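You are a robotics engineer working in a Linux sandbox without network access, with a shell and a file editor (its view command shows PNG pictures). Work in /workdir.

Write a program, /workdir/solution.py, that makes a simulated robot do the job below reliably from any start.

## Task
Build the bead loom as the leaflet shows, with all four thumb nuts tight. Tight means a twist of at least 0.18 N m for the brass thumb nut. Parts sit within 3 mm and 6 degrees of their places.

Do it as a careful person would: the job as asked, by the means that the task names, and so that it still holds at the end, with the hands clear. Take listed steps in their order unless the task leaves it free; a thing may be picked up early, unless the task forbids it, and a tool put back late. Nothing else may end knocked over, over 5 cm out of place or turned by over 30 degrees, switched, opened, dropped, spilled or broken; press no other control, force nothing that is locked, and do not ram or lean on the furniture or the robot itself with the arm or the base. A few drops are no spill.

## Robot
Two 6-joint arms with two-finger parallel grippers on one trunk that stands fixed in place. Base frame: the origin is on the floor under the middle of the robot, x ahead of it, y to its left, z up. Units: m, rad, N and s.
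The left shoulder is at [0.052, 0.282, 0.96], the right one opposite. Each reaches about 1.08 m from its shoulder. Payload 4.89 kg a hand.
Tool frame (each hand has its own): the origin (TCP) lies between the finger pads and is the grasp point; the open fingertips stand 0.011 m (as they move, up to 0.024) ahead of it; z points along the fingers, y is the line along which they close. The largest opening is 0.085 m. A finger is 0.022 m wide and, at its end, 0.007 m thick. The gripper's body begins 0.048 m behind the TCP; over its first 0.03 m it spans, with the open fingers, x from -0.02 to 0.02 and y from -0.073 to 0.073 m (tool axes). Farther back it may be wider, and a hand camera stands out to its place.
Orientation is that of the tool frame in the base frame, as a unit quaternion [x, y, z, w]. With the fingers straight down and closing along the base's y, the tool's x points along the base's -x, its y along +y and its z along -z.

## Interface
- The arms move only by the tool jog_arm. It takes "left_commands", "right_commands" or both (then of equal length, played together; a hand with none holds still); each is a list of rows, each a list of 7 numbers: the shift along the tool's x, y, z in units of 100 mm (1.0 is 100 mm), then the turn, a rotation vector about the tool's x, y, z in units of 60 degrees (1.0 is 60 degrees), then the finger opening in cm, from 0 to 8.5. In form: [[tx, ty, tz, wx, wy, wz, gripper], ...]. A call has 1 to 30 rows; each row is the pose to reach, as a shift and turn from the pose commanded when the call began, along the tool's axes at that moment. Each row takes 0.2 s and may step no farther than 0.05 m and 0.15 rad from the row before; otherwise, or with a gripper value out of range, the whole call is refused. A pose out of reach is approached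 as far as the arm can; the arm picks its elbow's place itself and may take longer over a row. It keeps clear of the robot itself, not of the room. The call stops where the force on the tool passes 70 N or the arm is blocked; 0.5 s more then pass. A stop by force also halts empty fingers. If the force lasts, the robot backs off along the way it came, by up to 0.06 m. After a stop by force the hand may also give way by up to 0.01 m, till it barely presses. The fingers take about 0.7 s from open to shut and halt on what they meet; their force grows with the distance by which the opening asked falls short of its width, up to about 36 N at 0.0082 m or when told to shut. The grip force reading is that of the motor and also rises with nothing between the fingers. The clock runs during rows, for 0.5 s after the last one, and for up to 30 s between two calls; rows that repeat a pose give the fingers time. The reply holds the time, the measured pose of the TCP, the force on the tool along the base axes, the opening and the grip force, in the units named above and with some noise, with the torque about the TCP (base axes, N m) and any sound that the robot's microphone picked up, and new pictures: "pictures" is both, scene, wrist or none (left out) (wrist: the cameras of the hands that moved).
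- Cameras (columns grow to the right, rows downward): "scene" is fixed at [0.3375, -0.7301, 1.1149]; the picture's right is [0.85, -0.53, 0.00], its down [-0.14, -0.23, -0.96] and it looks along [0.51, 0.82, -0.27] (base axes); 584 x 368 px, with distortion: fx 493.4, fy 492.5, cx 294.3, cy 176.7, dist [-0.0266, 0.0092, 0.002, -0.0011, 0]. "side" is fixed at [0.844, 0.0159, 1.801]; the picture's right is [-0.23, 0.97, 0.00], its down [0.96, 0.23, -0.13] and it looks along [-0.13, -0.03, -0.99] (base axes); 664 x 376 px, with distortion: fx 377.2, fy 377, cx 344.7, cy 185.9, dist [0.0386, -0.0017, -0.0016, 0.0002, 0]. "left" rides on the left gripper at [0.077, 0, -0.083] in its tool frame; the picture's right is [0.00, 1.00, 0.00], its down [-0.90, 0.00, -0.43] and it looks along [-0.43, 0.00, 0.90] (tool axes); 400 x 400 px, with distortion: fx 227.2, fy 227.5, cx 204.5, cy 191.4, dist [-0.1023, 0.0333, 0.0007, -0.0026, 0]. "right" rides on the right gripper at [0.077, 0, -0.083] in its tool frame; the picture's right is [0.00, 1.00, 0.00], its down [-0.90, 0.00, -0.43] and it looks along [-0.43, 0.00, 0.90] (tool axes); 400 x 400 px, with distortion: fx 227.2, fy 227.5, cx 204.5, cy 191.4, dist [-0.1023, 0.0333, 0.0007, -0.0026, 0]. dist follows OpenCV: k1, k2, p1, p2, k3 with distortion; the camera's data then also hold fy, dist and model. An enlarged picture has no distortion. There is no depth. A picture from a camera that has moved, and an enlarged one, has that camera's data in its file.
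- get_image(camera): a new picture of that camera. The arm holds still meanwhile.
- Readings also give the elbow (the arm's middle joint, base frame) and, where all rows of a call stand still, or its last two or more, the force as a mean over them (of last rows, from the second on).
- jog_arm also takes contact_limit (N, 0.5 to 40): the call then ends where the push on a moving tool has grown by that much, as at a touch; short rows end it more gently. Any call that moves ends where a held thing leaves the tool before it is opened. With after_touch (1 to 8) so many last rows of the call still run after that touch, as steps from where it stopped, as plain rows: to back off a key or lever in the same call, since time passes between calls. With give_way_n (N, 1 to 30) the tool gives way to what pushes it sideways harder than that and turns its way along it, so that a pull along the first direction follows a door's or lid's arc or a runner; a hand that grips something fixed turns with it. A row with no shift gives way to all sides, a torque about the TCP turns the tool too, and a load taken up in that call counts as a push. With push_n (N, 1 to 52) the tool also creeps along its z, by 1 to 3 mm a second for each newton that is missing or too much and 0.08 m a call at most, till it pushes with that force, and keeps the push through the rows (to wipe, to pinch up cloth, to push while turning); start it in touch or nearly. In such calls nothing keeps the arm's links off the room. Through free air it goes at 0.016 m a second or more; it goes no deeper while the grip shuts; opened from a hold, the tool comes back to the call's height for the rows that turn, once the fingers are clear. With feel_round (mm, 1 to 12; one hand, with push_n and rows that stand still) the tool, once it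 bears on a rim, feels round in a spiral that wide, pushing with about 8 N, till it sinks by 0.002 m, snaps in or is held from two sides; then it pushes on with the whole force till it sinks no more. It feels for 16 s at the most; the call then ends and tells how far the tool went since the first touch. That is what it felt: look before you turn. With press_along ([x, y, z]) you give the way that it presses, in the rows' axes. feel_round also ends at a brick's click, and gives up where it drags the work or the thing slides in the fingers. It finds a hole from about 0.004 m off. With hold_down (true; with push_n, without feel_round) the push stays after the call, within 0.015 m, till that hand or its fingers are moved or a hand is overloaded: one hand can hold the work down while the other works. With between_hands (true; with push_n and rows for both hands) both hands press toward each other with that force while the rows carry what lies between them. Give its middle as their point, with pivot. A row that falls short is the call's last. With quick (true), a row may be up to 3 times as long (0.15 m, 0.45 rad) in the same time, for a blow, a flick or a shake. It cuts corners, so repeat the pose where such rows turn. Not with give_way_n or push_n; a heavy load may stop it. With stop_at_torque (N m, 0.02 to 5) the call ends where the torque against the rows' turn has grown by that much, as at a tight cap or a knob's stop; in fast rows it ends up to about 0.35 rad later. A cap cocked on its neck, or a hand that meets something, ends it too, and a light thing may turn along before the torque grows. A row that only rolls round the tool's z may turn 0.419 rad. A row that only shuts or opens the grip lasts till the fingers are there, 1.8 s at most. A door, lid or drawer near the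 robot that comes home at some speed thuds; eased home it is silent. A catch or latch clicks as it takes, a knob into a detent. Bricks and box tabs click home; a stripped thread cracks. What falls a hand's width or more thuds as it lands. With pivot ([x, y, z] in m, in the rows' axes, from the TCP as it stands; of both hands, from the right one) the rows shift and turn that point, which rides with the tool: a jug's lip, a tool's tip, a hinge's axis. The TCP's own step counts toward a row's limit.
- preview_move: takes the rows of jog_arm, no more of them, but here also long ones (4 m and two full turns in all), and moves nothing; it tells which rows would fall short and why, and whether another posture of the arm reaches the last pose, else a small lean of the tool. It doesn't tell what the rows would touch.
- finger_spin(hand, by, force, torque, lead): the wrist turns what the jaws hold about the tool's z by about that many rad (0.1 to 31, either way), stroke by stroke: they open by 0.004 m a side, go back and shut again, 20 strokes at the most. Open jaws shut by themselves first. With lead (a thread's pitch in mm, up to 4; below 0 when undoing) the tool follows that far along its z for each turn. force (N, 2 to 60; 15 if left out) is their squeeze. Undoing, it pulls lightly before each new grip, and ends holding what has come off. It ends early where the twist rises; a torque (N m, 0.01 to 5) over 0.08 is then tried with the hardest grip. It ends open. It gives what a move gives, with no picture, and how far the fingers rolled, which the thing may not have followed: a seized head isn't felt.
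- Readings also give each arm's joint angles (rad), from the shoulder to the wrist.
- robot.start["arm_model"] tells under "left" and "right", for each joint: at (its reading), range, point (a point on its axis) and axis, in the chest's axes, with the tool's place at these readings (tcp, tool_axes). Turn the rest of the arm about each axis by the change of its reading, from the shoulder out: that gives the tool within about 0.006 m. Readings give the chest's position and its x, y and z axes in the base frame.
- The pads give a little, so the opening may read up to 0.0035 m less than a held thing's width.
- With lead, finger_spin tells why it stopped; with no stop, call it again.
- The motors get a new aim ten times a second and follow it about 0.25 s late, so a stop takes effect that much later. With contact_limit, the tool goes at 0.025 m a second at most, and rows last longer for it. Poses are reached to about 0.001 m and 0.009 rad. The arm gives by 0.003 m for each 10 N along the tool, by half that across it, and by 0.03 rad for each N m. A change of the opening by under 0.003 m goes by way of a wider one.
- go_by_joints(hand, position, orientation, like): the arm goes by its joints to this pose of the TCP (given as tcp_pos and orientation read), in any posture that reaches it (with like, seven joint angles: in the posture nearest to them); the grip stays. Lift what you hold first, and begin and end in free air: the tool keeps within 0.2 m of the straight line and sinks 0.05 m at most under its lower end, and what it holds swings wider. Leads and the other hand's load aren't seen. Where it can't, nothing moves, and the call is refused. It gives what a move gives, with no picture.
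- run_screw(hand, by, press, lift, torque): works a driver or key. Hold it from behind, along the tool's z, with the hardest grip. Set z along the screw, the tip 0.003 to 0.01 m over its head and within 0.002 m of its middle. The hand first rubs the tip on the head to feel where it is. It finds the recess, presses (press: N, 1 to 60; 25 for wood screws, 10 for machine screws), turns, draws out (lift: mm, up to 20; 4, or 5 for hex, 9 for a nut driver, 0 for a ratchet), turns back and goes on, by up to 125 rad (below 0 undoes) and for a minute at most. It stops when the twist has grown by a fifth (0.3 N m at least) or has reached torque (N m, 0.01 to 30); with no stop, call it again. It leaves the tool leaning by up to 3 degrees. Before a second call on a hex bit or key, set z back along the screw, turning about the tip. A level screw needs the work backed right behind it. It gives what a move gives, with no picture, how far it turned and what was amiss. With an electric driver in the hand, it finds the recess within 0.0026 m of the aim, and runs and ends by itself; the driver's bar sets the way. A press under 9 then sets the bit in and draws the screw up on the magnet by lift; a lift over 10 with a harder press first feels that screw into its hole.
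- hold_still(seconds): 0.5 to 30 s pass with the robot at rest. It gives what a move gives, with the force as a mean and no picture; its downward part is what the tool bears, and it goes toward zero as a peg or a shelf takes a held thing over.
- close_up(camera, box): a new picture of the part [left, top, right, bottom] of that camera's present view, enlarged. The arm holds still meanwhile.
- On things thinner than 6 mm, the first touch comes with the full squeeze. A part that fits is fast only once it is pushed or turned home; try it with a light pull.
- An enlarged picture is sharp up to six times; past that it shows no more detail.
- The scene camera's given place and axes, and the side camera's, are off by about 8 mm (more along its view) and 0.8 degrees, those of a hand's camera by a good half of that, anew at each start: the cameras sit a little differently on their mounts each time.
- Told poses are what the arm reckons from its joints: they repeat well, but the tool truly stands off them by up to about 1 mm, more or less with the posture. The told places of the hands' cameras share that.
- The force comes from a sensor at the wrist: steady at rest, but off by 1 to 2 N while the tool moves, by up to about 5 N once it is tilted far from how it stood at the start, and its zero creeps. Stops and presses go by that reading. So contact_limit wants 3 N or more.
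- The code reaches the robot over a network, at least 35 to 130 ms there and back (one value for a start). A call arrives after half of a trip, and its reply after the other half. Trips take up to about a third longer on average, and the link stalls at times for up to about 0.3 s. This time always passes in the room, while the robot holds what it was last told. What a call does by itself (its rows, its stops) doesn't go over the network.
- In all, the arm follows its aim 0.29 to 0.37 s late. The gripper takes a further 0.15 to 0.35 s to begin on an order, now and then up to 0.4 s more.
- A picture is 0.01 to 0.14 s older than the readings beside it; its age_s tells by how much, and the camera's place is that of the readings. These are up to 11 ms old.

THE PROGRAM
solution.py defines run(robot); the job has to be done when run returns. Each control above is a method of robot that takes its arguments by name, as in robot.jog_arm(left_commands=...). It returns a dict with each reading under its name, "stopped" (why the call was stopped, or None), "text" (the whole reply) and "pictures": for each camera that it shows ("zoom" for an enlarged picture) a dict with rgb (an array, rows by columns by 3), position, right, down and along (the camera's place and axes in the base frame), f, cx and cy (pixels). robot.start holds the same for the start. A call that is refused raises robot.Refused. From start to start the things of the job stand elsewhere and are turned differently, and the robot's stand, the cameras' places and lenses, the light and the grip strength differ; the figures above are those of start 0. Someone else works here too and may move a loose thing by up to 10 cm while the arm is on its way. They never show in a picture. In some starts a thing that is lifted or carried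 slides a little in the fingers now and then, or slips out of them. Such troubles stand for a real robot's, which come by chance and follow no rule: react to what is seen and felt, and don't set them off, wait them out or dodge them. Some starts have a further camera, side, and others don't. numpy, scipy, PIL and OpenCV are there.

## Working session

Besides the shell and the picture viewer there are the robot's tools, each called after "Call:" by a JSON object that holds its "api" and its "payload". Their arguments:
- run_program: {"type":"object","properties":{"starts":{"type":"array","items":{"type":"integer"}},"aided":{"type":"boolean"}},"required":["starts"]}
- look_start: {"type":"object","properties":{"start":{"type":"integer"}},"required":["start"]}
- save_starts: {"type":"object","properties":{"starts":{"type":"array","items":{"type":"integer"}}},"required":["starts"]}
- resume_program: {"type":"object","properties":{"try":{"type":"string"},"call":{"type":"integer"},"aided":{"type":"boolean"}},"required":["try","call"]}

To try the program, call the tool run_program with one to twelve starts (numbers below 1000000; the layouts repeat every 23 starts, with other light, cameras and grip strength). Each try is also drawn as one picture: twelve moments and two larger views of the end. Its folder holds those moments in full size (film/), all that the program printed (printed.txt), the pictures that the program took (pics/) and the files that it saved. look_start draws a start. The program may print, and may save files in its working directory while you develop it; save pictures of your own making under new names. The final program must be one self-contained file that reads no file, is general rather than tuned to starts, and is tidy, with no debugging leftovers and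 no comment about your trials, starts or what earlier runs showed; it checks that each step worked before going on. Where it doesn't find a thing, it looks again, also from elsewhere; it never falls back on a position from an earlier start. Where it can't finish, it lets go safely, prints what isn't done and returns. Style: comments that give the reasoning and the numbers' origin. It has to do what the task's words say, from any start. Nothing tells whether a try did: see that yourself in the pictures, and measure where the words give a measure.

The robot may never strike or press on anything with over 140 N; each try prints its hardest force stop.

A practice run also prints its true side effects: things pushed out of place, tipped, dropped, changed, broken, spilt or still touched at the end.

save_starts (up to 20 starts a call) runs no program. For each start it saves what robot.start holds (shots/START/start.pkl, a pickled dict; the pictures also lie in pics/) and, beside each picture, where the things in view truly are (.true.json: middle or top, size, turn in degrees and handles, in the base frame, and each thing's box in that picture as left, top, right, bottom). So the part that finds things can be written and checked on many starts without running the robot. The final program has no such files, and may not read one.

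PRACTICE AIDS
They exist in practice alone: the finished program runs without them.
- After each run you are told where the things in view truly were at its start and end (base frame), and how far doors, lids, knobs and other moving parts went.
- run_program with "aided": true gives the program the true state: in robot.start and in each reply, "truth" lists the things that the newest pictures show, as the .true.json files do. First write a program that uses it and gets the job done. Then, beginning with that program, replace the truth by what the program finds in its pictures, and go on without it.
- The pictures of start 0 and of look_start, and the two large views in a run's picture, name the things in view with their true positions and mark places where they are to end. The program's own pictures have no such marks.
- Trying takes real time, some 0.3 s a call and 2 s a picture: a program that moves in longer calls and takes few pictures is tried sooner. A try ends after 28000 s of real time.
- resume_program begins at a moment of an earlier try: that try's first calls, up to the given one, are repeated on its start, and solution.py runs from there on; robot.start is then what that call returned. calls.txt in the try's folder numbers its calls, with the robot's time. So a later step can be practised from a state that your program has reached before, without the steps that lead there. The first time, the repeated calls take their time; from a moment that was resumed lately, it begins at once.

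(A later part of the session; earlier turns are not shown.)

```bash
cd /workdir && cat src/h_job.py
```

```text
# ---------------------------------------------------------------- the job
# For each half of the board: the point looked at, the camera's distance, its yaw and its slant.
VIEWPOINTS = [((-0.02, 0.36), 0.33, 0.0, 0.35), ((0.0, 0.24), 0.3, 0.8, 0.25), ((-0.02, 0.19), 0.33, 0.0, 0.35),
              ((-0.02, 0.02), 0.33, 0.0, 0.35), ((0.0, 0.1), 0.3, -1.0, 0.3)]
TABLE_HEIGHTS = np.arange(0.69, 0.82, 0.015)
ZOOM = {NUT: 0.04, ROLLER: 0.07, COIL: 0.07, DISH: 0.085}  # radius of the enlarged picture of a part
SEATED = 2.3 * MM  # half of the 5 mm by which a rail stands high when it hangs on the studs' shoulders
PITCH, NUT_WIDTH = 1 * MM, GRASPS[NUT][0] * MM
STROKE = 5.7  # rad: the last joint's travel from +2.85 to -2.85
TIGHT = 0.27  # N m: half as much again as is asked for
PATIENCE = 7  # attempts at one part that may go wrong before the job is given up


class Job:
    def __init__(self, robot):
        readings = dict(robot.start)
        self.robot, self.arms = robot, [Arm(robot, readings, name) for name in ("left", "right")]
        self.site, self.surveys, self.tight = None, 0, set()
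        self.held = {}  # for each arm that holds a part, its transfer

    # ------------------------------------------------------------ looking
    def find_bench(self):
        """Find the board roughly in the first pictures, then survey it and fit it with the cameras' mounts."""
        hands = [arm.hand for arm in self.arms]
        views = [View(picture, None, hands) for picture in self.robot.start["pictures"].values()]
        board = find_board(views, TABLE_HEIGHTS)
        for bearing, arm in itertools.product((0.0, 0.6, 1.2), self.arms):
            yaw = bearing * np.sign(arm.shoulder[1])
            tool = arm.viewpoint(at_height(spin(Z, yaw) @ shift(0.75), 0.75)[:3, 3], 0.55, yaw, 0.5)
            if board is None and tool is not None:
                self.make_way(arm)
                arm.move(tool)
                views.append(arm.look())
                board = find_board(views, TABLE_HEIGHTS)
        if board is None:
            raise Trouble("the board was not found")
        views = self.survey(board.frame)
        board = find_board(views, TABLE_HEIGHTS) or board
        frames = []
        for arm in self.arms:
            if own := [view for view in views if view.camera is arm.camera]:
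                fit(board, own, FREE * [3, 3, 3, 0, 0, 0.5], (20, 16, 10, 5, 3), pads=arm.pads)
                arm.camera.learn_felt(own)
                frames.append(board.frame)
        if board.support < 0.4:
            raise Trouble("the board's edges were not found")
        self.site = Site(Bench(pose(np.mean(frames, axis=0)[:3, 3], board.frame[:3, :3])), self.arms)
        return views

    def survey(self, board):
        """Pictures of the whole board. Each survey looks from other angles, in case of glare or a hidden part."""
        twist = (0, 0.35, -0.35)[self.surveys % 3]
        self.surveys += 1
        views = []
        for side in (1, -1):
            arm = max(self.arms, key=lambda arm: arm.posture(board @ shift(0, 0.3 * side, 0.15) @ DOWN)[0])
            self.make_way(arm)
            for (x, y), distance, yaw, slant in VIEWPOINTS:
                tool = arm.viewpoint(apply(board, (x, y * side, 0)), distance,
                                     heading(board[:, 0]) + side * (yaw + twist), slant + abs(twist) / 3)
                if tool is not None:
                    arm.move(self.raised(arm), tool)
                    views.append(arm.look())
        return views

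    def take_stock(self, views):
        """Find the base and every part that is not yet in the loom, looking again while some are missing."""
        site = self.site
        for attempt in range(3):
            if attempt or not views:
                views = [*views, *self.survey(site.bench.frame)]
            site.loose = []
            if not self.find_base(views):
                continue
            shape = PLACES[min(len(site.filled), len(PLACES) - 1)].shape
            for index in self.open_places(shape):  # a part that slips out over its place can drop into it
                if self.sits_in(index, views) > 0.45:
                    site.filled += (index,)
            for shape in (SIDE, DISH, RAIL, ROLLER, COIL, NUT):
                if count := len(self.open_places(shape)):
                    site.loose += site.bench.search(shape, count, views, [site.loom, *site.loose])
            if len(site.loose) + len(site.filled) == len(PLACES):
                return
        if site.base is None:
            raise Trouble("the base was not found")

    def find_base(self, views):
        """Try the loom, as far as it is built, where it last stood and wherever the pictures suggest."""
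        site, trials = self.site, []
        starts = [guess.frame for _, guess in site.bench.guesses(BASE, 3, views, [])]
        if site.base is not None:  # it looks the same when turned half round, but its places are numbered
            last = site.base.frame
            starts = [last, *(frame @ spin(Z, np.pi * (frame[:3, 0] @ last[:3, 0] < 0)) for frame in starts)]
        for frame, reach in itertools.product(starts, (6, 18)):
            trials.append(Thing(make_loom(site.filled), frame))
            fit(trials[-1], views, 2 * LEVEL, (reach, 4))
            fit(trials[-1], views, LEVEL / 2, (5, 1.5, 1, 0.6))
        best = max(trials, key=lambda trial: trial.support)
        if best.support > 0.45:
            site.base = Thing(BASE, best.frame, best.support)
        return best.support > 0.45

    def refit_loom(self, views, others=()):
        """Follow the loom, which is light and shifts by a mm or two as it is worked on. Returns the support."""
        loom = self.site.loom
        fit(loom, views, LEVEL / 2, (5, 1.5, 1, 0.6), [*others, *self.site.loose])
        if loom.support > 0.4:
            self.site.base.frame = loom.frame
        return loom.support

    def open_places(self, shape):
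        return [index for index, place in enumerate(PLACES) if place.shape is shape and index not in self.site.filled]

    def sits_in(self, index, views):
        """How well, from 0 to 1, the pictures show a part in this place; a nut may stand anywhere on its stud."""
        site, shape = self.site, PLACES[index].shape
        part, others = Thing(shape, site.slot(index)), [site.loom]
        freedom = np.array([2, 2, 4 if shape is NUT else 1.5, 0, 0, 20]) * MM
        fit(part, views, freedom, (3, 1.5, 1, 0.6), others)
        return part.support * np.sqrt(stands_out(part, views, others))

    # ------------------------------------------------------------ moving
    def raised(self, arm, tool=None):
        """A tool pose, or the present one, raised to travel height with whatever the arm holds."""
        tool, held = arm.aim if tool is None else tool, self.held.get(arm)
        if self.site is None:
            return tool
        return self.site.raised(tool, *((held.part.shape, held.grip) if held else ()))

    def travel(self, arm, goal, opening=None):
        self.make_way(arm)
        arm.move(self.raised(arm), self.raised(arm, goal), goal, opening=opening)

    def send_home(self, arm):
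        if gap(arm.aim, arm.home)[0] > 0.01:
            arm.move(self.raised(arm), arm.home)

    def make_way(self, arm):
        self.send_home(self.arms[arm is self.arms[0]])

    def check_hold(self, arm):
        held = self.held[arm]
        if abs(arm.width - held.grip.width) > 2.5 * MM:
            raise Trouble(f"the {held.part.shape.name} is not between the fingers")

    def take(self, transfer, pick):
        """Feel the last way to a part and grip it."""
        arm, part, grip = transfer[:3]
        self.site.tried.append(grip)
        if arm.feel(pick, 4 * MM) > 2.5 * MM:
            raise Trouble(f"the fingers touched something on their way to the {part.shape.name}")
        if abs(arm.grip(0) - grip.width) > 2.5 * MM:
            arm.grip(grip.opening)
            raise Trouble(f"the fingers did not close squarely on the {part.shape.name}")
        x, _, z = (inverse(pick) @ arm.tool)[:3, 3]  # the pads centre the part only along the closing axis
        self.held[arm] = transfer._replace(grip=grip._replace(frame=grip.frame @ shift(x, 0, z)))

    def sight(self, arm, part):
        """Look at a part from where the hand stands above it. Returns the pose that it is seen at."""
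        site, shape = self.site, part.shape
        view = arm.look(part.position, ZOOM[shape]) if shape in ZOOM else arm.look()
        seen = site.bench.refine(part, [view], [thing for thing in site.things(part) if thing not in site.bench.fixed])
        if seen.support < 0.35:
            raise Trouble(f"the {shape.name} is not where it was expected")
        return seen.frame

    def fetch(self, transfer):
        """Look at a part from just above, take it and lift it clear. False if it lies otherwise than planned for."""
        arm, part, grip, pick, _ = transfer
        top = apply(part.frame, part.shape.corners)[:, 2].max()
        depth = (top - apply(pick, fingertip(grip.opening) * Z)[2]) / -pick[2, 2]
        self.travel(arm, pick @ shift(z=-depth - 20 * MM), grip.opening)
        expected, part.frame = part.frame, self.sight(arm, part)
        change = motion(part.shape, expected, part.frame)
        distance, angle = gap(expected, change @ expected)
        if distance > 6 * MM or angle > 0.1:
            return False
        arm.move(change @ pick @ shift(z=-depth - 5 * MM))
        self.take(transfer, change @ pick)
        arm.move(shift(z=12 * MM) @ arm.aim, step=0.008)  # slowly, off its pegs or out of its cradle
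        self.check_hold(arm)
        return True

    def see_held(self, arm, view, others=()):
        """Where a held part is: as it was gripped, unless the picture shows that it slid or swung between the pads."""
        held, trials = self.held[arm], []
        for freedom, reaches in (((2, 0.7, 0.3, 0, 2, 8), (3, 1.5, 1, 0.6)), ((8, 0.7, 8, 0, 150, 8), (10, 4, 2, 1, 0.6))):
            part = Thing(held.part.shape, arm.tool @ inverse(held.grip.frame))
            fit(part, [view], np.kron(np.eye(2), arm.tool[:3, :3]) * freedom * MM, reaches, others)
            trials.append(part)
        part = trials[bool(trials[1].support > trials[0].support + 0.12)]
        if part.support < 0.4:
            raise Trouble(f"the {part.shape.name} has shifted in the fingers")
        return part

    def let_go(self, arm):
        """Open a little, draw the fingers back along themselves and rise to travel height."""
        self.held.pop(arm, None)
        if arm.opening < arm.width - 2 * MM:
            arm.grip(min(arm.width + RELEASE, OPEN))
        clear = arm.aim @ shift(z=-0.025)
        arm.move(clear, self.raised(arm, clear))

    def set_down(self, arm, drop):
        """Put what an arm holds on a level spot."""
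        _, part, grip, _, _ = self.held[arm]
        if part.shape is BASE:  # it hangs by one stud, so it is kept low all the way
            arm.move(at_height(drop, arm.aim[2, 3]), step=0.02)
        else:
            self.travel(arm, self.raised(arm, drop))
        if arm.feel(shift(z=6 * MM) @ drop, 5 * MM) < MM:
            arm.feel(shift(z=-4 * MM) @ drop, 2 * MM)
        self.let_go(arm)
        frame = drop @ inverse(grip.frame)
        part.frame = pose(frame[:3, 3], tidy_axes(part.shape, frame[:3, :3]))
        part.frame = self.sight(arm, part)

    def relocate(self, transfer):
        if self.fetch(transfer):
            self.set_down(transfer.arm, transfer.drop)

    def stand_up(self, giving, taking, index):
        """Pass a side that lies flat from one hand to the other, then fit it or set it down upright."""
        if not self.fetch(giving):
            return
        giver, taker, site = giving.arm, taking.arm, self.site
        self.travel(giver, giving.drop)
        taker.move(taking.pick @ shift(z=-0.12), taking.pick @ shift(z=-0.045), opening=taking.grip.opening)
        side = self.see_held(giver, taker.look(others=[giver.hand]))
        pick = side.frame @ taking.grip.frame
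        taker.move(pick @ shift(z=-0.03))
        self.take(taking, pick)
        del self.held[giver]
        giver.grip(giving.grip.opening)
        giver.move(giver.aim @ shift(z=-0.06))
        self.send_home(giver)
        self.check_hold(taker)
        drop = site.plan_drop(taking, [site.slot(index)])
        if drop is None:
            self.put_aside(taker)
        else:
            self.insert(taking._replace(drop=drop), index)

    def put_aside(self, arm):
        """Set down a held part on a free spot nearby, or else where it was taken from."""
        held = self.held[arm]
        arm.move(*([] if held.part.shape is BASE else [self.raised(arm)]), step=0.015)
        drop = self.site.plan_drop(held, self.site.free_spots(held.part, arm.aim[:3, 3]))
        self.set_down(arm, held.pick if drop is None else drop)

    # ------------------------------------------------------------ fitting
    def align(self, arm, on_base):
        """The tool pose that brings the held part to this pose on the base.

        The part and the loom are measured in one picture, so that the camera's and the arm's errors cancel.
        """
        site = self.site
        self.check_hold(arm)
        view = arm.look()
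        close = arm.look(arm.tool[:3, 3] + 0.02 * arm.tool[:3, 2], ZOOM[NUT]) if self.held[arm].part.shape is NUT else view
        part = self.see_held(arm, close)
        if self.refit_loom([view], [part]) < 0.4:
            raise Trouble("the loom is not where it was expected")
        return motion(part.shape, part.frame, site.base.frame @ on_base) @ arm.tool

    def wiggle(self, arm, radius):
        """Circle with a light push, rocking a little, so that holes find their studs and pins their notches."""
        swings = [(min(1, k / 6, (18 - k) / 2), 0.9 * k) for k in range(1, 19)]
        poses = [shift(size * radius * np.cos(phase), size * radius * np.sin(phase)) @ arm.aim
                 @ spin(arm.aim[2, :3], 8 * size * radius * np.sin(phase / 2.5)) for size, phase in swings]
        arm.play(poses, push_n=4, press_along=[float(-value) for value in arm.aim[2, :3]])

    def seat(self, arm, drop, entry):
        """Lower the held part into its place, slowly wherever it may meet something. True once it is seated."""
        def height():
            return arm.tool[2, 3] - drop[2, 3]

        stages = [(-4 * MM, 1.5 * MM)]
        if entry > 25 * MM:  # the studs' tips and their shoulders 11 mm below come first, then a free stretch
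            stages = [(entry - 19 * MM, 2 * MM), (5 * MM, 5 * MM), *stages]
        arm.move(shift(z=entry + 4 * MM) @ drop)
        for radius in (0, 1.5 * MM, 2.8 * MM):
            if radius:
                self.wiggle(arm, radius)
            for level, step in stages:
                if height() > max(level + MM, SEATED) and arm.feel(shift(z=level) @ drop, step) > 0.8 * MM:
                    break
            self.check_hold(arm)
            if height() < SEATED:
                return True
        return False

    def insert(self, transfer, index):
        """Bring the held part over its place, line it up, seat it, let go and see that it is there."""
        arm, part, grip, _, drop = transfer
        site, place = self.site, PLACES[index]
        on_base = inverse(site.base.frame) @ drop @ inverse(grip.frame)
        for _ in range(3):
            self.travel(arm, self.raised(arm, drop))
            drop = self.align(arm, on_base)
            if self.seat(arm, drop, place.entry):
                break
            arm.move(self.raised(arm), step=0.015)
        else:
            raise Trouble(f"the {part.shape.name} does not go into its place")
        self.let_go(arm)
        site.loose.remove(part)
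        views = [arm.look()]
        self.refit_loom(views, [Thing(part.shape, site.slot(index))])
        if self.sits_in(index, views) < 0.25:
            raise Trouble(f"the {part.shape.name} is not seen in its place")
        site.filled += (index,)

    # ------------------------------------------------------------ nuts
    def start_nut(self, transfer, index):
        """Set the held nut on its stud's tip and screw it on."""
        arm, part, _, _, drop = transfer
        site, entry = self.site, PLACES[index].entry
        # Seen from 28 mm over the stud, the nut does not hide the stud's tip from the camera.
        self.travel(arm, shift(z=entry + 28 * MM) @ arm.rolled(drop, STROKE / 2))
        drop = self.align(arm, PLACES[index].frame)
        if angle_between(drop[:3, 2], -Z) > 0.06:
            raise Trouble("the nut has tilted in the fingers")
        arm.move(shift(z=entry + 4 * MM) @ drop)
        arm.feel(shift(z=entry - 5 * MM) @ drop, 1 * MM)
        self.check_hold(arm)
        height = arm.tool[2, 3] - drop[2, 3]
        if height > entry + 2.5 * MM:
            raise Trouble("the nut does not sit on its stud")
        del self.held[arm]
        site.loose.remove(part)
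        site.filled += (index,)
        self.screw(arm, index, height)

    def resume_nut(self, index):
        """Take hold of a nut that is on its stud but not yet tight, and screw it on."""
        arm = max(self.arms, key=lambda arm: arm.posture(self.nut_tool(arm, index, 0))[0])
        self.travel(arm, self.nut_tool(arm, index, 0.035))
        height = self.nut_height(arm, index)
        arm.grip(grips(NUT)[0].opening)
        if arm.feel(self.nut_tool(arm, index, height), 3 * MM) > 2.5 * MM:
            raise Trouble("the fingers touched something on their way to the nut")
        self.screw(arm, index, height)

    def nut_tool(self, arm, index, height):
        """The tool pose on a nut this high above its seat, with the whole stroke of the last joint before it."""
        return arm.rolled(pose(self.site.slot(index)[:3, 3] + height * Z) @ grips(NUT)[0].frame, STROKE / 2)

    def nut_height(self, arm, index):
        """How high above its seat a nut stands, as the shut fingertips feel it. The bare stud is 7 mm lower."""
        site = self.site
        self.refit_loom([arm.look()])
        touch = at_height(self.nut_tool(arm, index, 0), site.slot(index)[2, 3] + NUT.high[2] + fingertip(0))
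        arm.grip(0)
        arm.move(shift(z=11 * MM) @ touch)
        arm.feel(shift(z=-5 * MM) @ touch, 1.5 * MM)
        height = arm.tool[2, 3] - touch[2, 3]
        arm.move(shift(z=8 * MM) @ arm.aim)
        if height < -3.5 * MM:
            site.unfill(index)
            raise Trouble("there is no nut on the stud")
        return height

    def stroke(self, arm, index, angle, step, sink, opening, twist):
        """Grip the nut and turn it clockwise about its stud, sinking with it. True if the twist was reached."""
        axis = pose(self.site.slot(index)[:3, 3])
        poses = [shift(z=-sink * t) @ axis @ spin(Z, -angle * t) @ inverse(axis) @ arm.aim
                 for t in np.linspace(0, 1, int(angle / step) + 2)]
        stopped = arm.play(poses, opening, stop_at_torque=twist)
        if abs(arm.width - NUT_WIDTH) > 2.5 * MM:
            self.site.unfill(index)
            raise Trouble("the nut came off its stud")
        if stopped and "torque" not in stopped:
            raise Trouble(f"the {arm.name} arm was stopped ({stopped})")
        return bool(stopped)

    def screw(self, arm, index, height):
        """Run a nut down stroke by stroke, from this height above its seat, and tighten it."""
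        lead, down = PITCH * STROKE / (2 * np.pi), height < 1.5 * MM
        for count in range(15):  # 7 mm of thread take 8 strokes
            if down:  # slowly and with the full grip, as the twist now grows by 0.5 N m a radian
                if self.stroke(arm, index, 1.1, 0.039, 0, 0, TIGHT):
                    break
                down = False
            else:
                # The first stroke also presses the nut onto the thread, and is no pure roll, so its rows are short.
                # With half the full grip, the pads slip before the delay of the stop can overtighten the nut.
                step, sink = (ROLL_STEP, lead) if count else (TURN_STEP, lead + MM)
                sink = np.clip(height, 0, sink)
                down = self.stroke(arm, index, STROKE, step, sink, NUT_WIDTH - 4.5 * MM, 0.12)
                height -= sink
            start, back = self.nut_tool(arm, index, height), STROKE / 2 - arm.posture(arm.aim)[1]
            rolls = [start @ spin(Z, angle) for angle in np.linspace(back, 0, int(abs(back) / ROLL_STEP) + 2)]
            arm.play([arm.aim, *rolls], NUT_WIDTH + 9 * MM)
        else:
            raise Trouble("the nut does not get tight")
        self.let_go(arm)
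        if self.nut_height(arm, index) > 3 * MM:
            raise Trouble("the nut is not down on the rail")
        self.tight.add(index)

    # ------------------------------------------------------------ the steps
    def step(self):
        """Do the next thing that the leaflet calls for, or what has to be done to make it possible."""
        site = self.site
        for index in site.filled:
            if PLACES[index].shape is NUT and index not in self.tight:
                return self.resume_nut(index)
        if not site.filled and site.loose and (stand := site.best_stand()) is not None:
            return self.move_base(stand)
        shape = PLACES[len(site.filled)].shape
        # The place that is hardest to reach goes first, while there is a choice of parts.
        index = min(self.open_places(shape),
                    key=lambda index: max(arm.posture(pose(site.slot(index)[:3, 3]) @ DOWN)[0] for arm in self.arms))
        parts = [part for part in site.loose if part.shape is shape]
        best = NO_PLAN
        for part in parts:
            best = min(best, site.plan_fitting(part, index, best[0]), key=lambda plan: plan[0])
        if transfer := best[1]:
            if self.fetch(transfer):
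                (self.start_nut if shape is NUT else self.insert)(transfer, index)
            return None
        for part in parts:
            if shape is SIDE and tilt(part.frame) > 1 and (transfers := site.plan_hand_over(part)):
                return self.stand_up(*transfers, index)
            if transfer := site.plan_parking(part, index):
                return self.relocate(transfer)
        for part, other in itertools.product(parts, site.loose):  # clear away what crowds it
            crowds = other is not part and other.room([Thing(make_margin(shape), part.frame)]) < 5 * MM
            if crowds and (transfer := site.plan_parking(other)):
                return self.relocate(transfer)
        raise Trouble(f"no {shape.name} was found that can be taken")

    def move_base(self, stand):
        """Clear the way for the base, one part at a time, then bring it within reach."""
        site = self.site
        blockers = site.blockers(stand)
        for part in blockers:
            if transfer := site.plan_parking(part, reserved=site.sweep(stand)):
                return self.relocate(transfer)
        if not blockers and (transfer := site.plan(site.base, stand)[1]):
            return self.relocate(transfer)
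        raise Trouble("the base cannot be brought within reach")

    def free_hands(self):
        """Get both hands clear of the work, the empty one first, setting down safely what they hold."""
        self.held = {arm: held for arm, held in self.held.items() if arm.grip(0) > 3 * MM}
        for arm in sorted(self.arms, key=lambda arm: arm in self.held):
            if arm in self.held:
                self.put_aside(arm)
            elif gap(arm.aim, arm.home)[0] > 0.01:
                self.let_go(arm)
            self.send_home(arm)

    def build(self):
        if self.site is None:
            self.take_stock(self.find_bench())
        else:
            self.take_stock([])
        for _ in range(60):  # 13 parts, of which each may need moving aside and a second look
            if len(self.tight) == len(STUDS):
                return
            before = len(self.site.tried)
            self.step()
            if len(self.site.tried) > before:
                self.site.tried.clear()
        raise Trouble("the work does not get on")

    def left_to_do(self):
        filled = self.site.filled if self.site else ()
        return [f"{place.shape.name} not {'tight' if index in filled else 'fitted'}" for index, place in enumerate(PLACES)
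                if index not in (self.tight if place.shape is NUT else filled)]


def run(robot):
    job, troubles = Job(robot), Counter()
    while max(troubles.values(), default=0) < PATIENCE:
        try:
            job.free_hands()
            job.build()
            break
        except Trouble as trouble:
            print(f"Trouble: {trouble}.")
            troubles[len(job.left_to_do())] += 1
    for _ in range(3):
        try:
            job.free_hands()
            break
        except Trouble as trouble:
            print(f"Trouble: {trouble}.")
    undone = job.left_to_do()
    print("Not done: " + ", ".join(undone) + "." if undone else "The loom is built and all four nuts are tight.")
```

```bash
cd /workdir && cat src/g_plan.py
```

```text
# ---------------------------------------------------------------- planning
# How a part is gripped from above, in mm: its width between the pads, then the choices, the preferred one
# first: the openings, the offsets along its length, and how far the fingertips reach below its middle.
GRASPS = {
    DISH: (56, (75, 67), (0, 15, -15, 28, -28), (6, 3)),
    SIDE: (16, (40, 27), (0, 12, -12, 25, -25), (0, -10)),
    RAIL: (16, (36, 27), (0, 12, -12, 25, -25), (2.5,)),
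    ROLLER: (21.6, (40, 32), (0, 8, -8), (7,)),
    COIL: (12.8, (32, 24), (0, 8, -8), (5, 3.5)),
    NUT: (25.6, (42, 35), (0,), (2, -1)),
}
LYING_SIDE = (50, (66, 58), (45, -45, 60, -60), (4, -3.5))  # off its middle, which the other hand needs
HAND_LEANS = (0, 0.15, -0.15, 0.3, -0.3, 0.45, -0.45, 0.65, -0.65)
RELEASE = 10 * MM  # how much the fingers open to let go
TRAVEL = 97 * MM  # above the felt: 8 mm over a nut on the finished loom
NO_PLAN = (np.inf, None)

# A cost, the tool's pose on the part, the part's width there, and the opening to approach with.
Grip = namedtuple("Grip", "cost frame width opening")
# An arm's tool poses for taking a part and for setting it down.
Transfer = namedtuple("Transfer", "arm part grip pick drop")


def by_cost(options):
    return sorted(options, key=lambda option: option[0])


def make_grips(spots, width, openings, lean):
    """Grips with the fingertips at (cost, frame) spots. A lean about the closing axis gains reach or room."""
    return [Grip(cost + 0.3 * rank + 1.5 * abs(lean), spot @ spin(Y, lean) @ DOWN @ shift(z=-fingertip(width * MM)),
                 width * MM, opening * MM) for cost, spot in spots for rank, opening in enumerate(openings)]


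def face_grips(shape, face, width, openings, offsets, depths, leans):
    """Grips from the side of a part that the z axis of `face` points to."""
    found, underside = [], -apply(inverse(face), shape.corners)[:, 2].min() / MM
    for lean in leans:
        # A corner of the 22 mm wide fingers dips as they lean; it stays 1.5 mm above the part's underside.
        levels = dict.fromkeys(min(depth, underside - 1.5 - 11 * abs(np.sin(lean))) for depth in depths)
        spots = [(0.01 * abs(offset) + 0.4 * rank, face @ shift(offset * MM, 0, -depth * MM))
                 for offset in offsets for rank, depth in enumerate(levels)]
        found += make_grips(spots, width, openings, lean)
    return found


@lru_cache(maxsize=None)
def grips(shape):
    """The ways to hold an upright part, the best first."""
    if shape is BASE:  # by a stud, with the pads facing the middle, so that they bear its weight squarely
        spots = [(0, shift(x * MM, y * MM, 38 * MM) @ spin(Z, heading((x, y)) + np.pi / 2 + flip))
                 for (x, y), flip in itertools.product(STUDS, (0, np.pi))]
        return by_cost(grip for lean in HAND_LEANS for grip in make_grips(spots, 6, (30,), lean))
    return by_cost(face_grips(shape, np.eye(4), *GRASPS[shape], HAND_LEANS))


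@lru_cache(maxsize=None)
def awkward_grips(shape):
    """Ways to take a part out of a tight corner, whichever way up: narrow, shallow and anywhere along it."""
    found, round_bar = [], shape in (ROLLER, COIL)
    reach = 24 if round_bar else max(0, shape.high[0] / MM - 13)
    for roll in (0,) if round_bar else (0, np.pi) if shape is NUT else np.arange(4) * np.pi / 2:
        _, width, height = np.ptp(apply(spin(X, roll), shape.corners), axis=0) / MM
        found += face_grips(shape, spin(X, roll), width, (width + 11, width + 6), np.unique(np.linspace(-1, 1, 9) * reach),
                            (2 if round_bar else 8 - height / 2,), (0, 0.3, -0.3, 0.6, -0.6))
    return found


@lru_cache(maxsize=None)
def likenesses(shape):
    """The turns that leave a part looking the same."""
    count = {NUT: 24, BASE: 1}.get(shape, 2)
    rolls = np.linspace(-0.75, 0.75, 7) if shape in (ROLLER, COIL) else (0,)
    return [spin(Z, 2 * np.pi * k / count) @ spin(X, roll) for k in range(count) for roll in rolls]


def motion(shape, old, new):
    """The motion that takes a part from one pose to another, without a turn about an axis that it is round about."""
    axis = {NUT: 2, ROLLER: 0, COIL: 0}.get(shape)
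    if axis is None:
        return new @ inverse(old)
    before, after = old[:3, axis], new[:3, axis]
    return pose(new[:3, 3], turn_between(before, after * np.sign(before @ after))) @ pose(-old[:3, 3])


def tilt(frame):
    return angle_between(frame[:3, 2], Z)


class Site:
    """What is known of the work place, and the plans that follow from it."""

    def __init__(self, bench, arms):
        self.bench, self.arms = bench, arms
        self.base, self.filled, self.loose = None, (), []
        self.tried = []  # the grips used since the last step that went well

    @property
    def loom(self):
        return Thing(make_loom(self.filled), self.base.frame)

    def slot(self, index):
        return self.base.frame @ PLACES[index].frame

    def unfill(self, index):
        self.filled = tuple(other for other in self.filled if other != index)

    def things(self, without=None):
        """All that is in the way, but for one part."""
        loom = [] if without is self.base else [self.loom]
        return [*self.bench.fixed, *loom, *(part for part in self.loose if part is not without)]

    def raised(self, tool, shape=None, grip=None):
        """The tool pose raised, where needed, until the fingertips and a held part are at travel height."""
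        lowest = apply(tool, fingertip(0) * Z)[2]
        if shape is not None:
            lowest = min(lowest, apply(tool @ inverse(grip.frame), shape.corners)[:, 2].min())
        height = max([self.bench.frame[2, 3] + TRAVEL, *(part.summit + 8 * MM for part in self.loose)])
        return shift(z=max(0, height - lowest)) @ tool

    def standoff(self, pick, opening):
        """How far back along the fingers the open hand is clear of everything by 4 mm, as is its way down to there."""
        hand, things = make_hand(round(opening / MM)), self.things()
        for back in np.arange(5, 150, 4) * MM:
            poses = (shift(z=rise * MM) @ pick @ shift(z=-back) for rise in (0, 10, 20, 40))
            if all(Thing(hand, tool).room(things, 5 * MM) > 4 * MM for tool in poses):
                break
        return back

    def ranked(self, choices):
        """Grips by cost, with those that resemble a failed one put back, so that attempts differ."""
        def doubt(grip):
            return sum(0.4 * (grip.opening == other.opening) + 0.4 * (gap(grip.frame, other.frame)[0] < 5 * MM)
                       for other in self.tried if other.width == grip.width)

        return by_cost(grip._replace(cost=grip.cost + doubt(grip)) for grip in choices)

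    def best_tool(self, arm, part, frame, grip, opening, bound=np.inf):
        """Cost and pose of the best way for an arm to have this grip on a part that stands at `frame`."""
        shape, options = part.shape, []
        for likeness in likenesses(shape):
            tool = frame @ likeness @ grip.frame
            lean = angle_between(tool[:3, 2], -Z)
            spare = arm.spare(tool, self.raised(tool, *(() if shape is BASE else (shape, grip))))
            if spare > 2 * MM and lean < 0.8:
                options.append((2 * lean ** 2 + max(0, 0.6 - spare / 0.02) + 0.1 * abs(arm.posture(tool)[1]), tool))
        best, others = (bound, None), self.things(without=part)
        for cost, tool in by_cost(options):
            if cost >= best[0]:
                break
            shut, opened = (Thing(make_hand(round(width / MM)), tool) for width in (grip.width, opening))
            # Shut fingers reach lower, and may come nearer: that touch is from above, where it is felt in time.
            if shut.room(others, 2 * MM) > 1.4 * MM:
                room = opened.room([*others, Thing(shape, tool @ inverse(grip.frame))], 4 * MM)
                cost += 1 - room / (4 * MM)
                if room > 1.4 * MM and cost < best[0]:
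                    best = (cost, tool)
        return best if best[1] is not None else NO_PLAN

    def plan(self, part, goal, bound=np.inf, upright=False):
        """Cost and details of the best transfer of a part to a goal, if there is one that costs less than `bound`."""
        best = (bound, None)
        for grip, arm in itertools.product(self.ranked(grips(part.shape)), self.arms):
            left = best[0] - grip.cost
            if left <= 0:
                break
            if upright and angle_between(grip.frame[:3, 2], -Z) > 0.01:
                continue
            cost, pick = self.best_tool(arm, part, part.frame, grip, grip.opening, left)
            if pick is not None:
                more, drop = self.best_tool(arm, part, goal, grip, grip.width + RELEASE, left - cost)
                if drop is not None:
                    best = (grip.cost + cost + more, Transfer(arm, part, grip, pick, drop))
        return best if best[1] is not None else NO_PLAN

    def plan_fitting(self, part, index, bound=np.inf):
        """A nut is screwed on by rolling the tool, so it must lie flat and be held along its axis."""
        if tilt(part.frame) > (0.1 if part.shape is NUT else 0.6):
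            return NO_PLAN
        return self.plan(part, self.slot(index), bound, upright=part.shape is NUT)

    def free_spots(self, part, near, reserved=(), grip=None):
        """Level places on the felt or on the table beside it with room for the fingers round a part, nearest first.

        The part stands upright there or, given a grip, with the face up that the hand holds it from.
        """
        shape, bench = part.shape, self.bench
        stance = np.eye(4) if grip is None else spin(X, np.arctan2(*-grip.frame[1:3, 2]))
        others = [thing for thing in (*self.things(without=part), *reserved) if thing not in (bench.board, bench.table)]
        others += [Thing(make_margin(other.shape), other.frame) for other in self.loose if other is not part]
        crowd = cKDTree(np.concatenate([apply(thing.frame, thing.shape.skin)[:, :2] for thing in others]))
        # The fingers need 22 mm at the middle of its long sides, or all round a nut; 10 mm do elsewhere.
        probes = np.unique(np.round(apply(stance, shape.skin) * [1, 1, 0], 3), axis=0)
        needed = np.where(np.abs(probes[:, 0]) < 25 * MM, 22 * MM, 10 * MM)
        cells = itertools.product(np.arange(-0.14, 0.11, 0.01), np.arange(-0.5, 0.51, 0.02), (0, np.pi / 2))
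        frames = [bench.frame @ shift(x, y) @ spin(Z, yaw) for x, y, yaw in cells if yaw == 0 or shape is not NUT]
        for frame in sorted(frames, key=lambda frame: np.linalg.norm(frame[:3, 3] - near)):
            outline = apply(frame @ stance, shape.corners + 8 * MM * np.sign(shape.corners))
            ground = bench.ground(np.vstack([outline, apply(frame @ stance, make_margin(shape).corners)]))
            if (ground[:len(outline)] == ground.max()).all() and bench.on_table(outline).all():
                if (crowd.query(apply(frame, probes)[:, :2], distance_upper_bound=0.03)[0] > needed).all():
                    yield at_height(frame @ stance, ground[0] - apply(stance, shape.corners)[:, 2].min())

    def takes(self, part, frame, choices):
        """Costs and transfers, as yet without a drop, for the grips by which a part at this pose can be taken."""
        for grip, arm in itertools.product(self.ranked(choices), self.arms):
            cost, pick = self.best_tool(arm, part, frame, grip, grip.opening)
            if pick is not None:
                yield grip.cost + cost, Transfer(arm, part, grip, pick, None)

    def plan_parking(self, part, index=None, reserved=()):
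        """A transfer to a free spot; with `index`, to one from which the part can then go into that place."""
        for spot in self.free_spots(part, part.position, reserved) if any(self.takes(part, part.frame, grips(part.shape))) else ():
            if index is not None:
                actual, part.frame = part.frame, spot
                onward = self.plan_fitting(part, index, bound=3)[1]
                part.frame = actual
                if onward is None:
                    continue
            if transfer := self.plan(part, spot, bound=4)[1]:
                return transfer
        return None

    def plan_rescue(self, part, reserved=()):
        """A transfer by any grip at all to a free spot nearer to the robot, from which a proper grip can follow."""
        near = part.position - 0.08 * self.bench.frame[:3, 0]
        for _, transfer in by_cost(self.takes(part, part.frame, awkward_grips(part.shape)))[:10]:
            if (drop := self.plan_drop(transfer, self.free_spots(part, near, reserved, transfer.grip))) is not None:
                return transfer._replace(drop=drop)
        return None

    def plan_nudge(self, part):
        """A transfer that slides a part, under the shut fingertips, to where there is room to grip it."""
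        shape, others = part.shape, self.things(without=part)
        top = at_height(pose(part.position, tidy_axes(ROLLER, part.frame[:3, :3])), part.top(part.position[None])[0])
        touches = [grip._replace(frame=inverse(part.frame) @ top @ grip.frame) for lean in HAND_LEANS for grip in make_grips(
            [(0, shift(z=(3 + 11 * abs(lean)) * MM) @ spin(Z, k * np.pi / 2)) for k in range(4)], 0, (0,), lean)]
        ways = [X, -X] + [Y, -Y] * (shape is not SIDE or tilt(part.frame) > 1)  # a standing side would tip over
        squeeze = min(part.room(others), 0) - 1.5 * MM
        for length, way in itertools.product((15, 30, 50, 80), ways):
            steps = [pose(unit(top[:3, :3] @ way * [1, 1, 0]) * step * MM) for step in range(5, length + 1, 5)]
            path = [Thing(shape, step @ part.frame) for step in steps]
            if (self.bench.on_table(path[-1].position) and all(moved.room(others) > squeeze for moved in path)
                    and any(self.takes(part, path[-1].frame, awkward_grips(shape)))):
                for _, transfer in by_cost(self.takes(part, part.frame, touches)):
                    drop = steps[-1] @ transfer.pick
                    if transfer.arm.spare(drop) > 2 * MM and Thing(make_hand(0), drop).room(others) > 2 * MM:
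                        return transfer._replace(drop=drop)
        return None

    def plan_drop(self, held, goals):
        """The tool pose that sets down a held part at the first of the goals that its arm and grip allow."""
        for goal in goals:
            drop = self.best_tool(held.arm, held.part, goal, held.grip, held.grip.width + RELEASE)[1]
            if drop is not None:
                return drop
        return None

    def plan_hand_over(self, part):
        """For a side that lies flat: the giver's transfer to a pose in the air, and the taker's from there.

        No single hand can stand it up: the one that spans its height has a finger under it when it is upright.
        So it is rolled by 45 degrees, and the two hands meet on it, each leaning toward its own shoulder.
        """
        best, upright = NO_PLAN, grips(SIDE)[0]
        meetings = [(apply(self.bench.frame, (-0.1, y, 0.14)), aside, flip) for y in np.arange(-0.3, 0.31, 0.1)
                    for aside in (0, 0.35, -0.35) for flip in likenesses(SIDE)]
        choices = [grip for flip in likenesses(SIDE)
                   for grip in face_grips(SIDE, spin(X, -np.pi / 2) @ flip, *LYING_SIDE, leans=(0,))]
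        for (giver, taker), first in itertools.product((self.arms, self.arms[::-1]), self.ranked(choices)):
            cost, pick = self.best_tool(giver, part, part.frame, first, first.opening)
            for point, aside, flip in meetings if first.cost + cost < best[0] else ():
                # The taker grips 20 mm to the other side of the middle, which leaves 25 mm between the hands.
                second = upright._replace(frame=shift(-20 * MM * np.sign(first.frame[0, 3])) @ flip @ upright.frame)
                toward = turn(aside * Z) @ unit(np.cross(Z, point)) * np.sign(taker.shoulder[1])
                top, face = unit(Z + toward), unit(Z - toward)
                meeting = pose(point, np.column_stack([np.cross(face, top), face, top]))
                give, take = meeting @ first.frame, meeting @ second.frame
                blind = take[:3, 0] @ (give - take)[:3, 3] > 0  # the giver's hand is before the taker's camera
                total = (first.cost + cost + abs(point[1]) + 0.5 * abs(aside) + 0.3 * blind
                         + 0.2 * (abs(giver.posture(give)[1]) + abs(taker.posture(take)[1])))
                if total < best[0] and min(giver.spare(give), taker.spare(take)) > 0.01:
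                    best = (total, (Transfer(giver, part, first, pick, give), Transfer(taker, part, second, take, None)))
        return best[1]

    def sweep(self, goal):
        """The room that the base takes on its way to a goal."""
        start, yaw = self.base.frame, turn_vector(goal @ inverse(self.base.frame))[2]
        return [Thing(BASE, pose((1 - t) * start[:3, 3] + t * goal[:3, 3], turn(t * yaw * Z) @ start[:3, :3]))
                for t in (1, 0.5, 0.1)]

    def blockers(self, goal):
        sweep = self.sweep(goal)
        return [part for part in self.loose if part.room(sweep) < 10 * MM]

    def best_stand(self):
        """Where the base should stand, so that for each part one arm reaches both it and the far studs from above.

        The studs take a side with the TCP 143 mm over the felt; the racks leave room from y = -22 to 34 mm.
        """
        def shortfall(arm, point):
            return max(0, 0.6 - arm.posture(pose(point) @ DOWN)[0] / 0.01)

        def strain(frame):
            rows = [apply(frame, (0, y * MM, 0.143)) for y in (-40, 40)]
            at_loom = np.array([max(shortfall(arm, row) for row in rows) for arm in self.arms])
            return 0.5 * (at_parts + at_loom).min(axis=1).sum()

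        at_parts = np.array([[shortfall(arm, part.position + 0.12 * Z) for arm in self.arms] for part in self.loose])
        along = np.sign(self.base.frame[:3, 0] @ self.bench.frame[:3, 1]) * np.pi / 2
        best = (strain(self.base.frame), None)
        for x, y in itertools.product(np.arange(-0.105, 0.07, 0.01), np.arange(-0.022, 0.035, 0.014)):
            goal = self.bench.frame @ shift(x, y) @ spin(Z, along)
            cost = 1 + strain(goal) + 3 * gap(self.base.frame, goal)[0] + 5 * abs(y)
            if cost < best[0]:
                best = min(best, (cost + 0.4 * len(self.blockers(goal)), goal), key=lambda option: option[0])
        return best[1]
```

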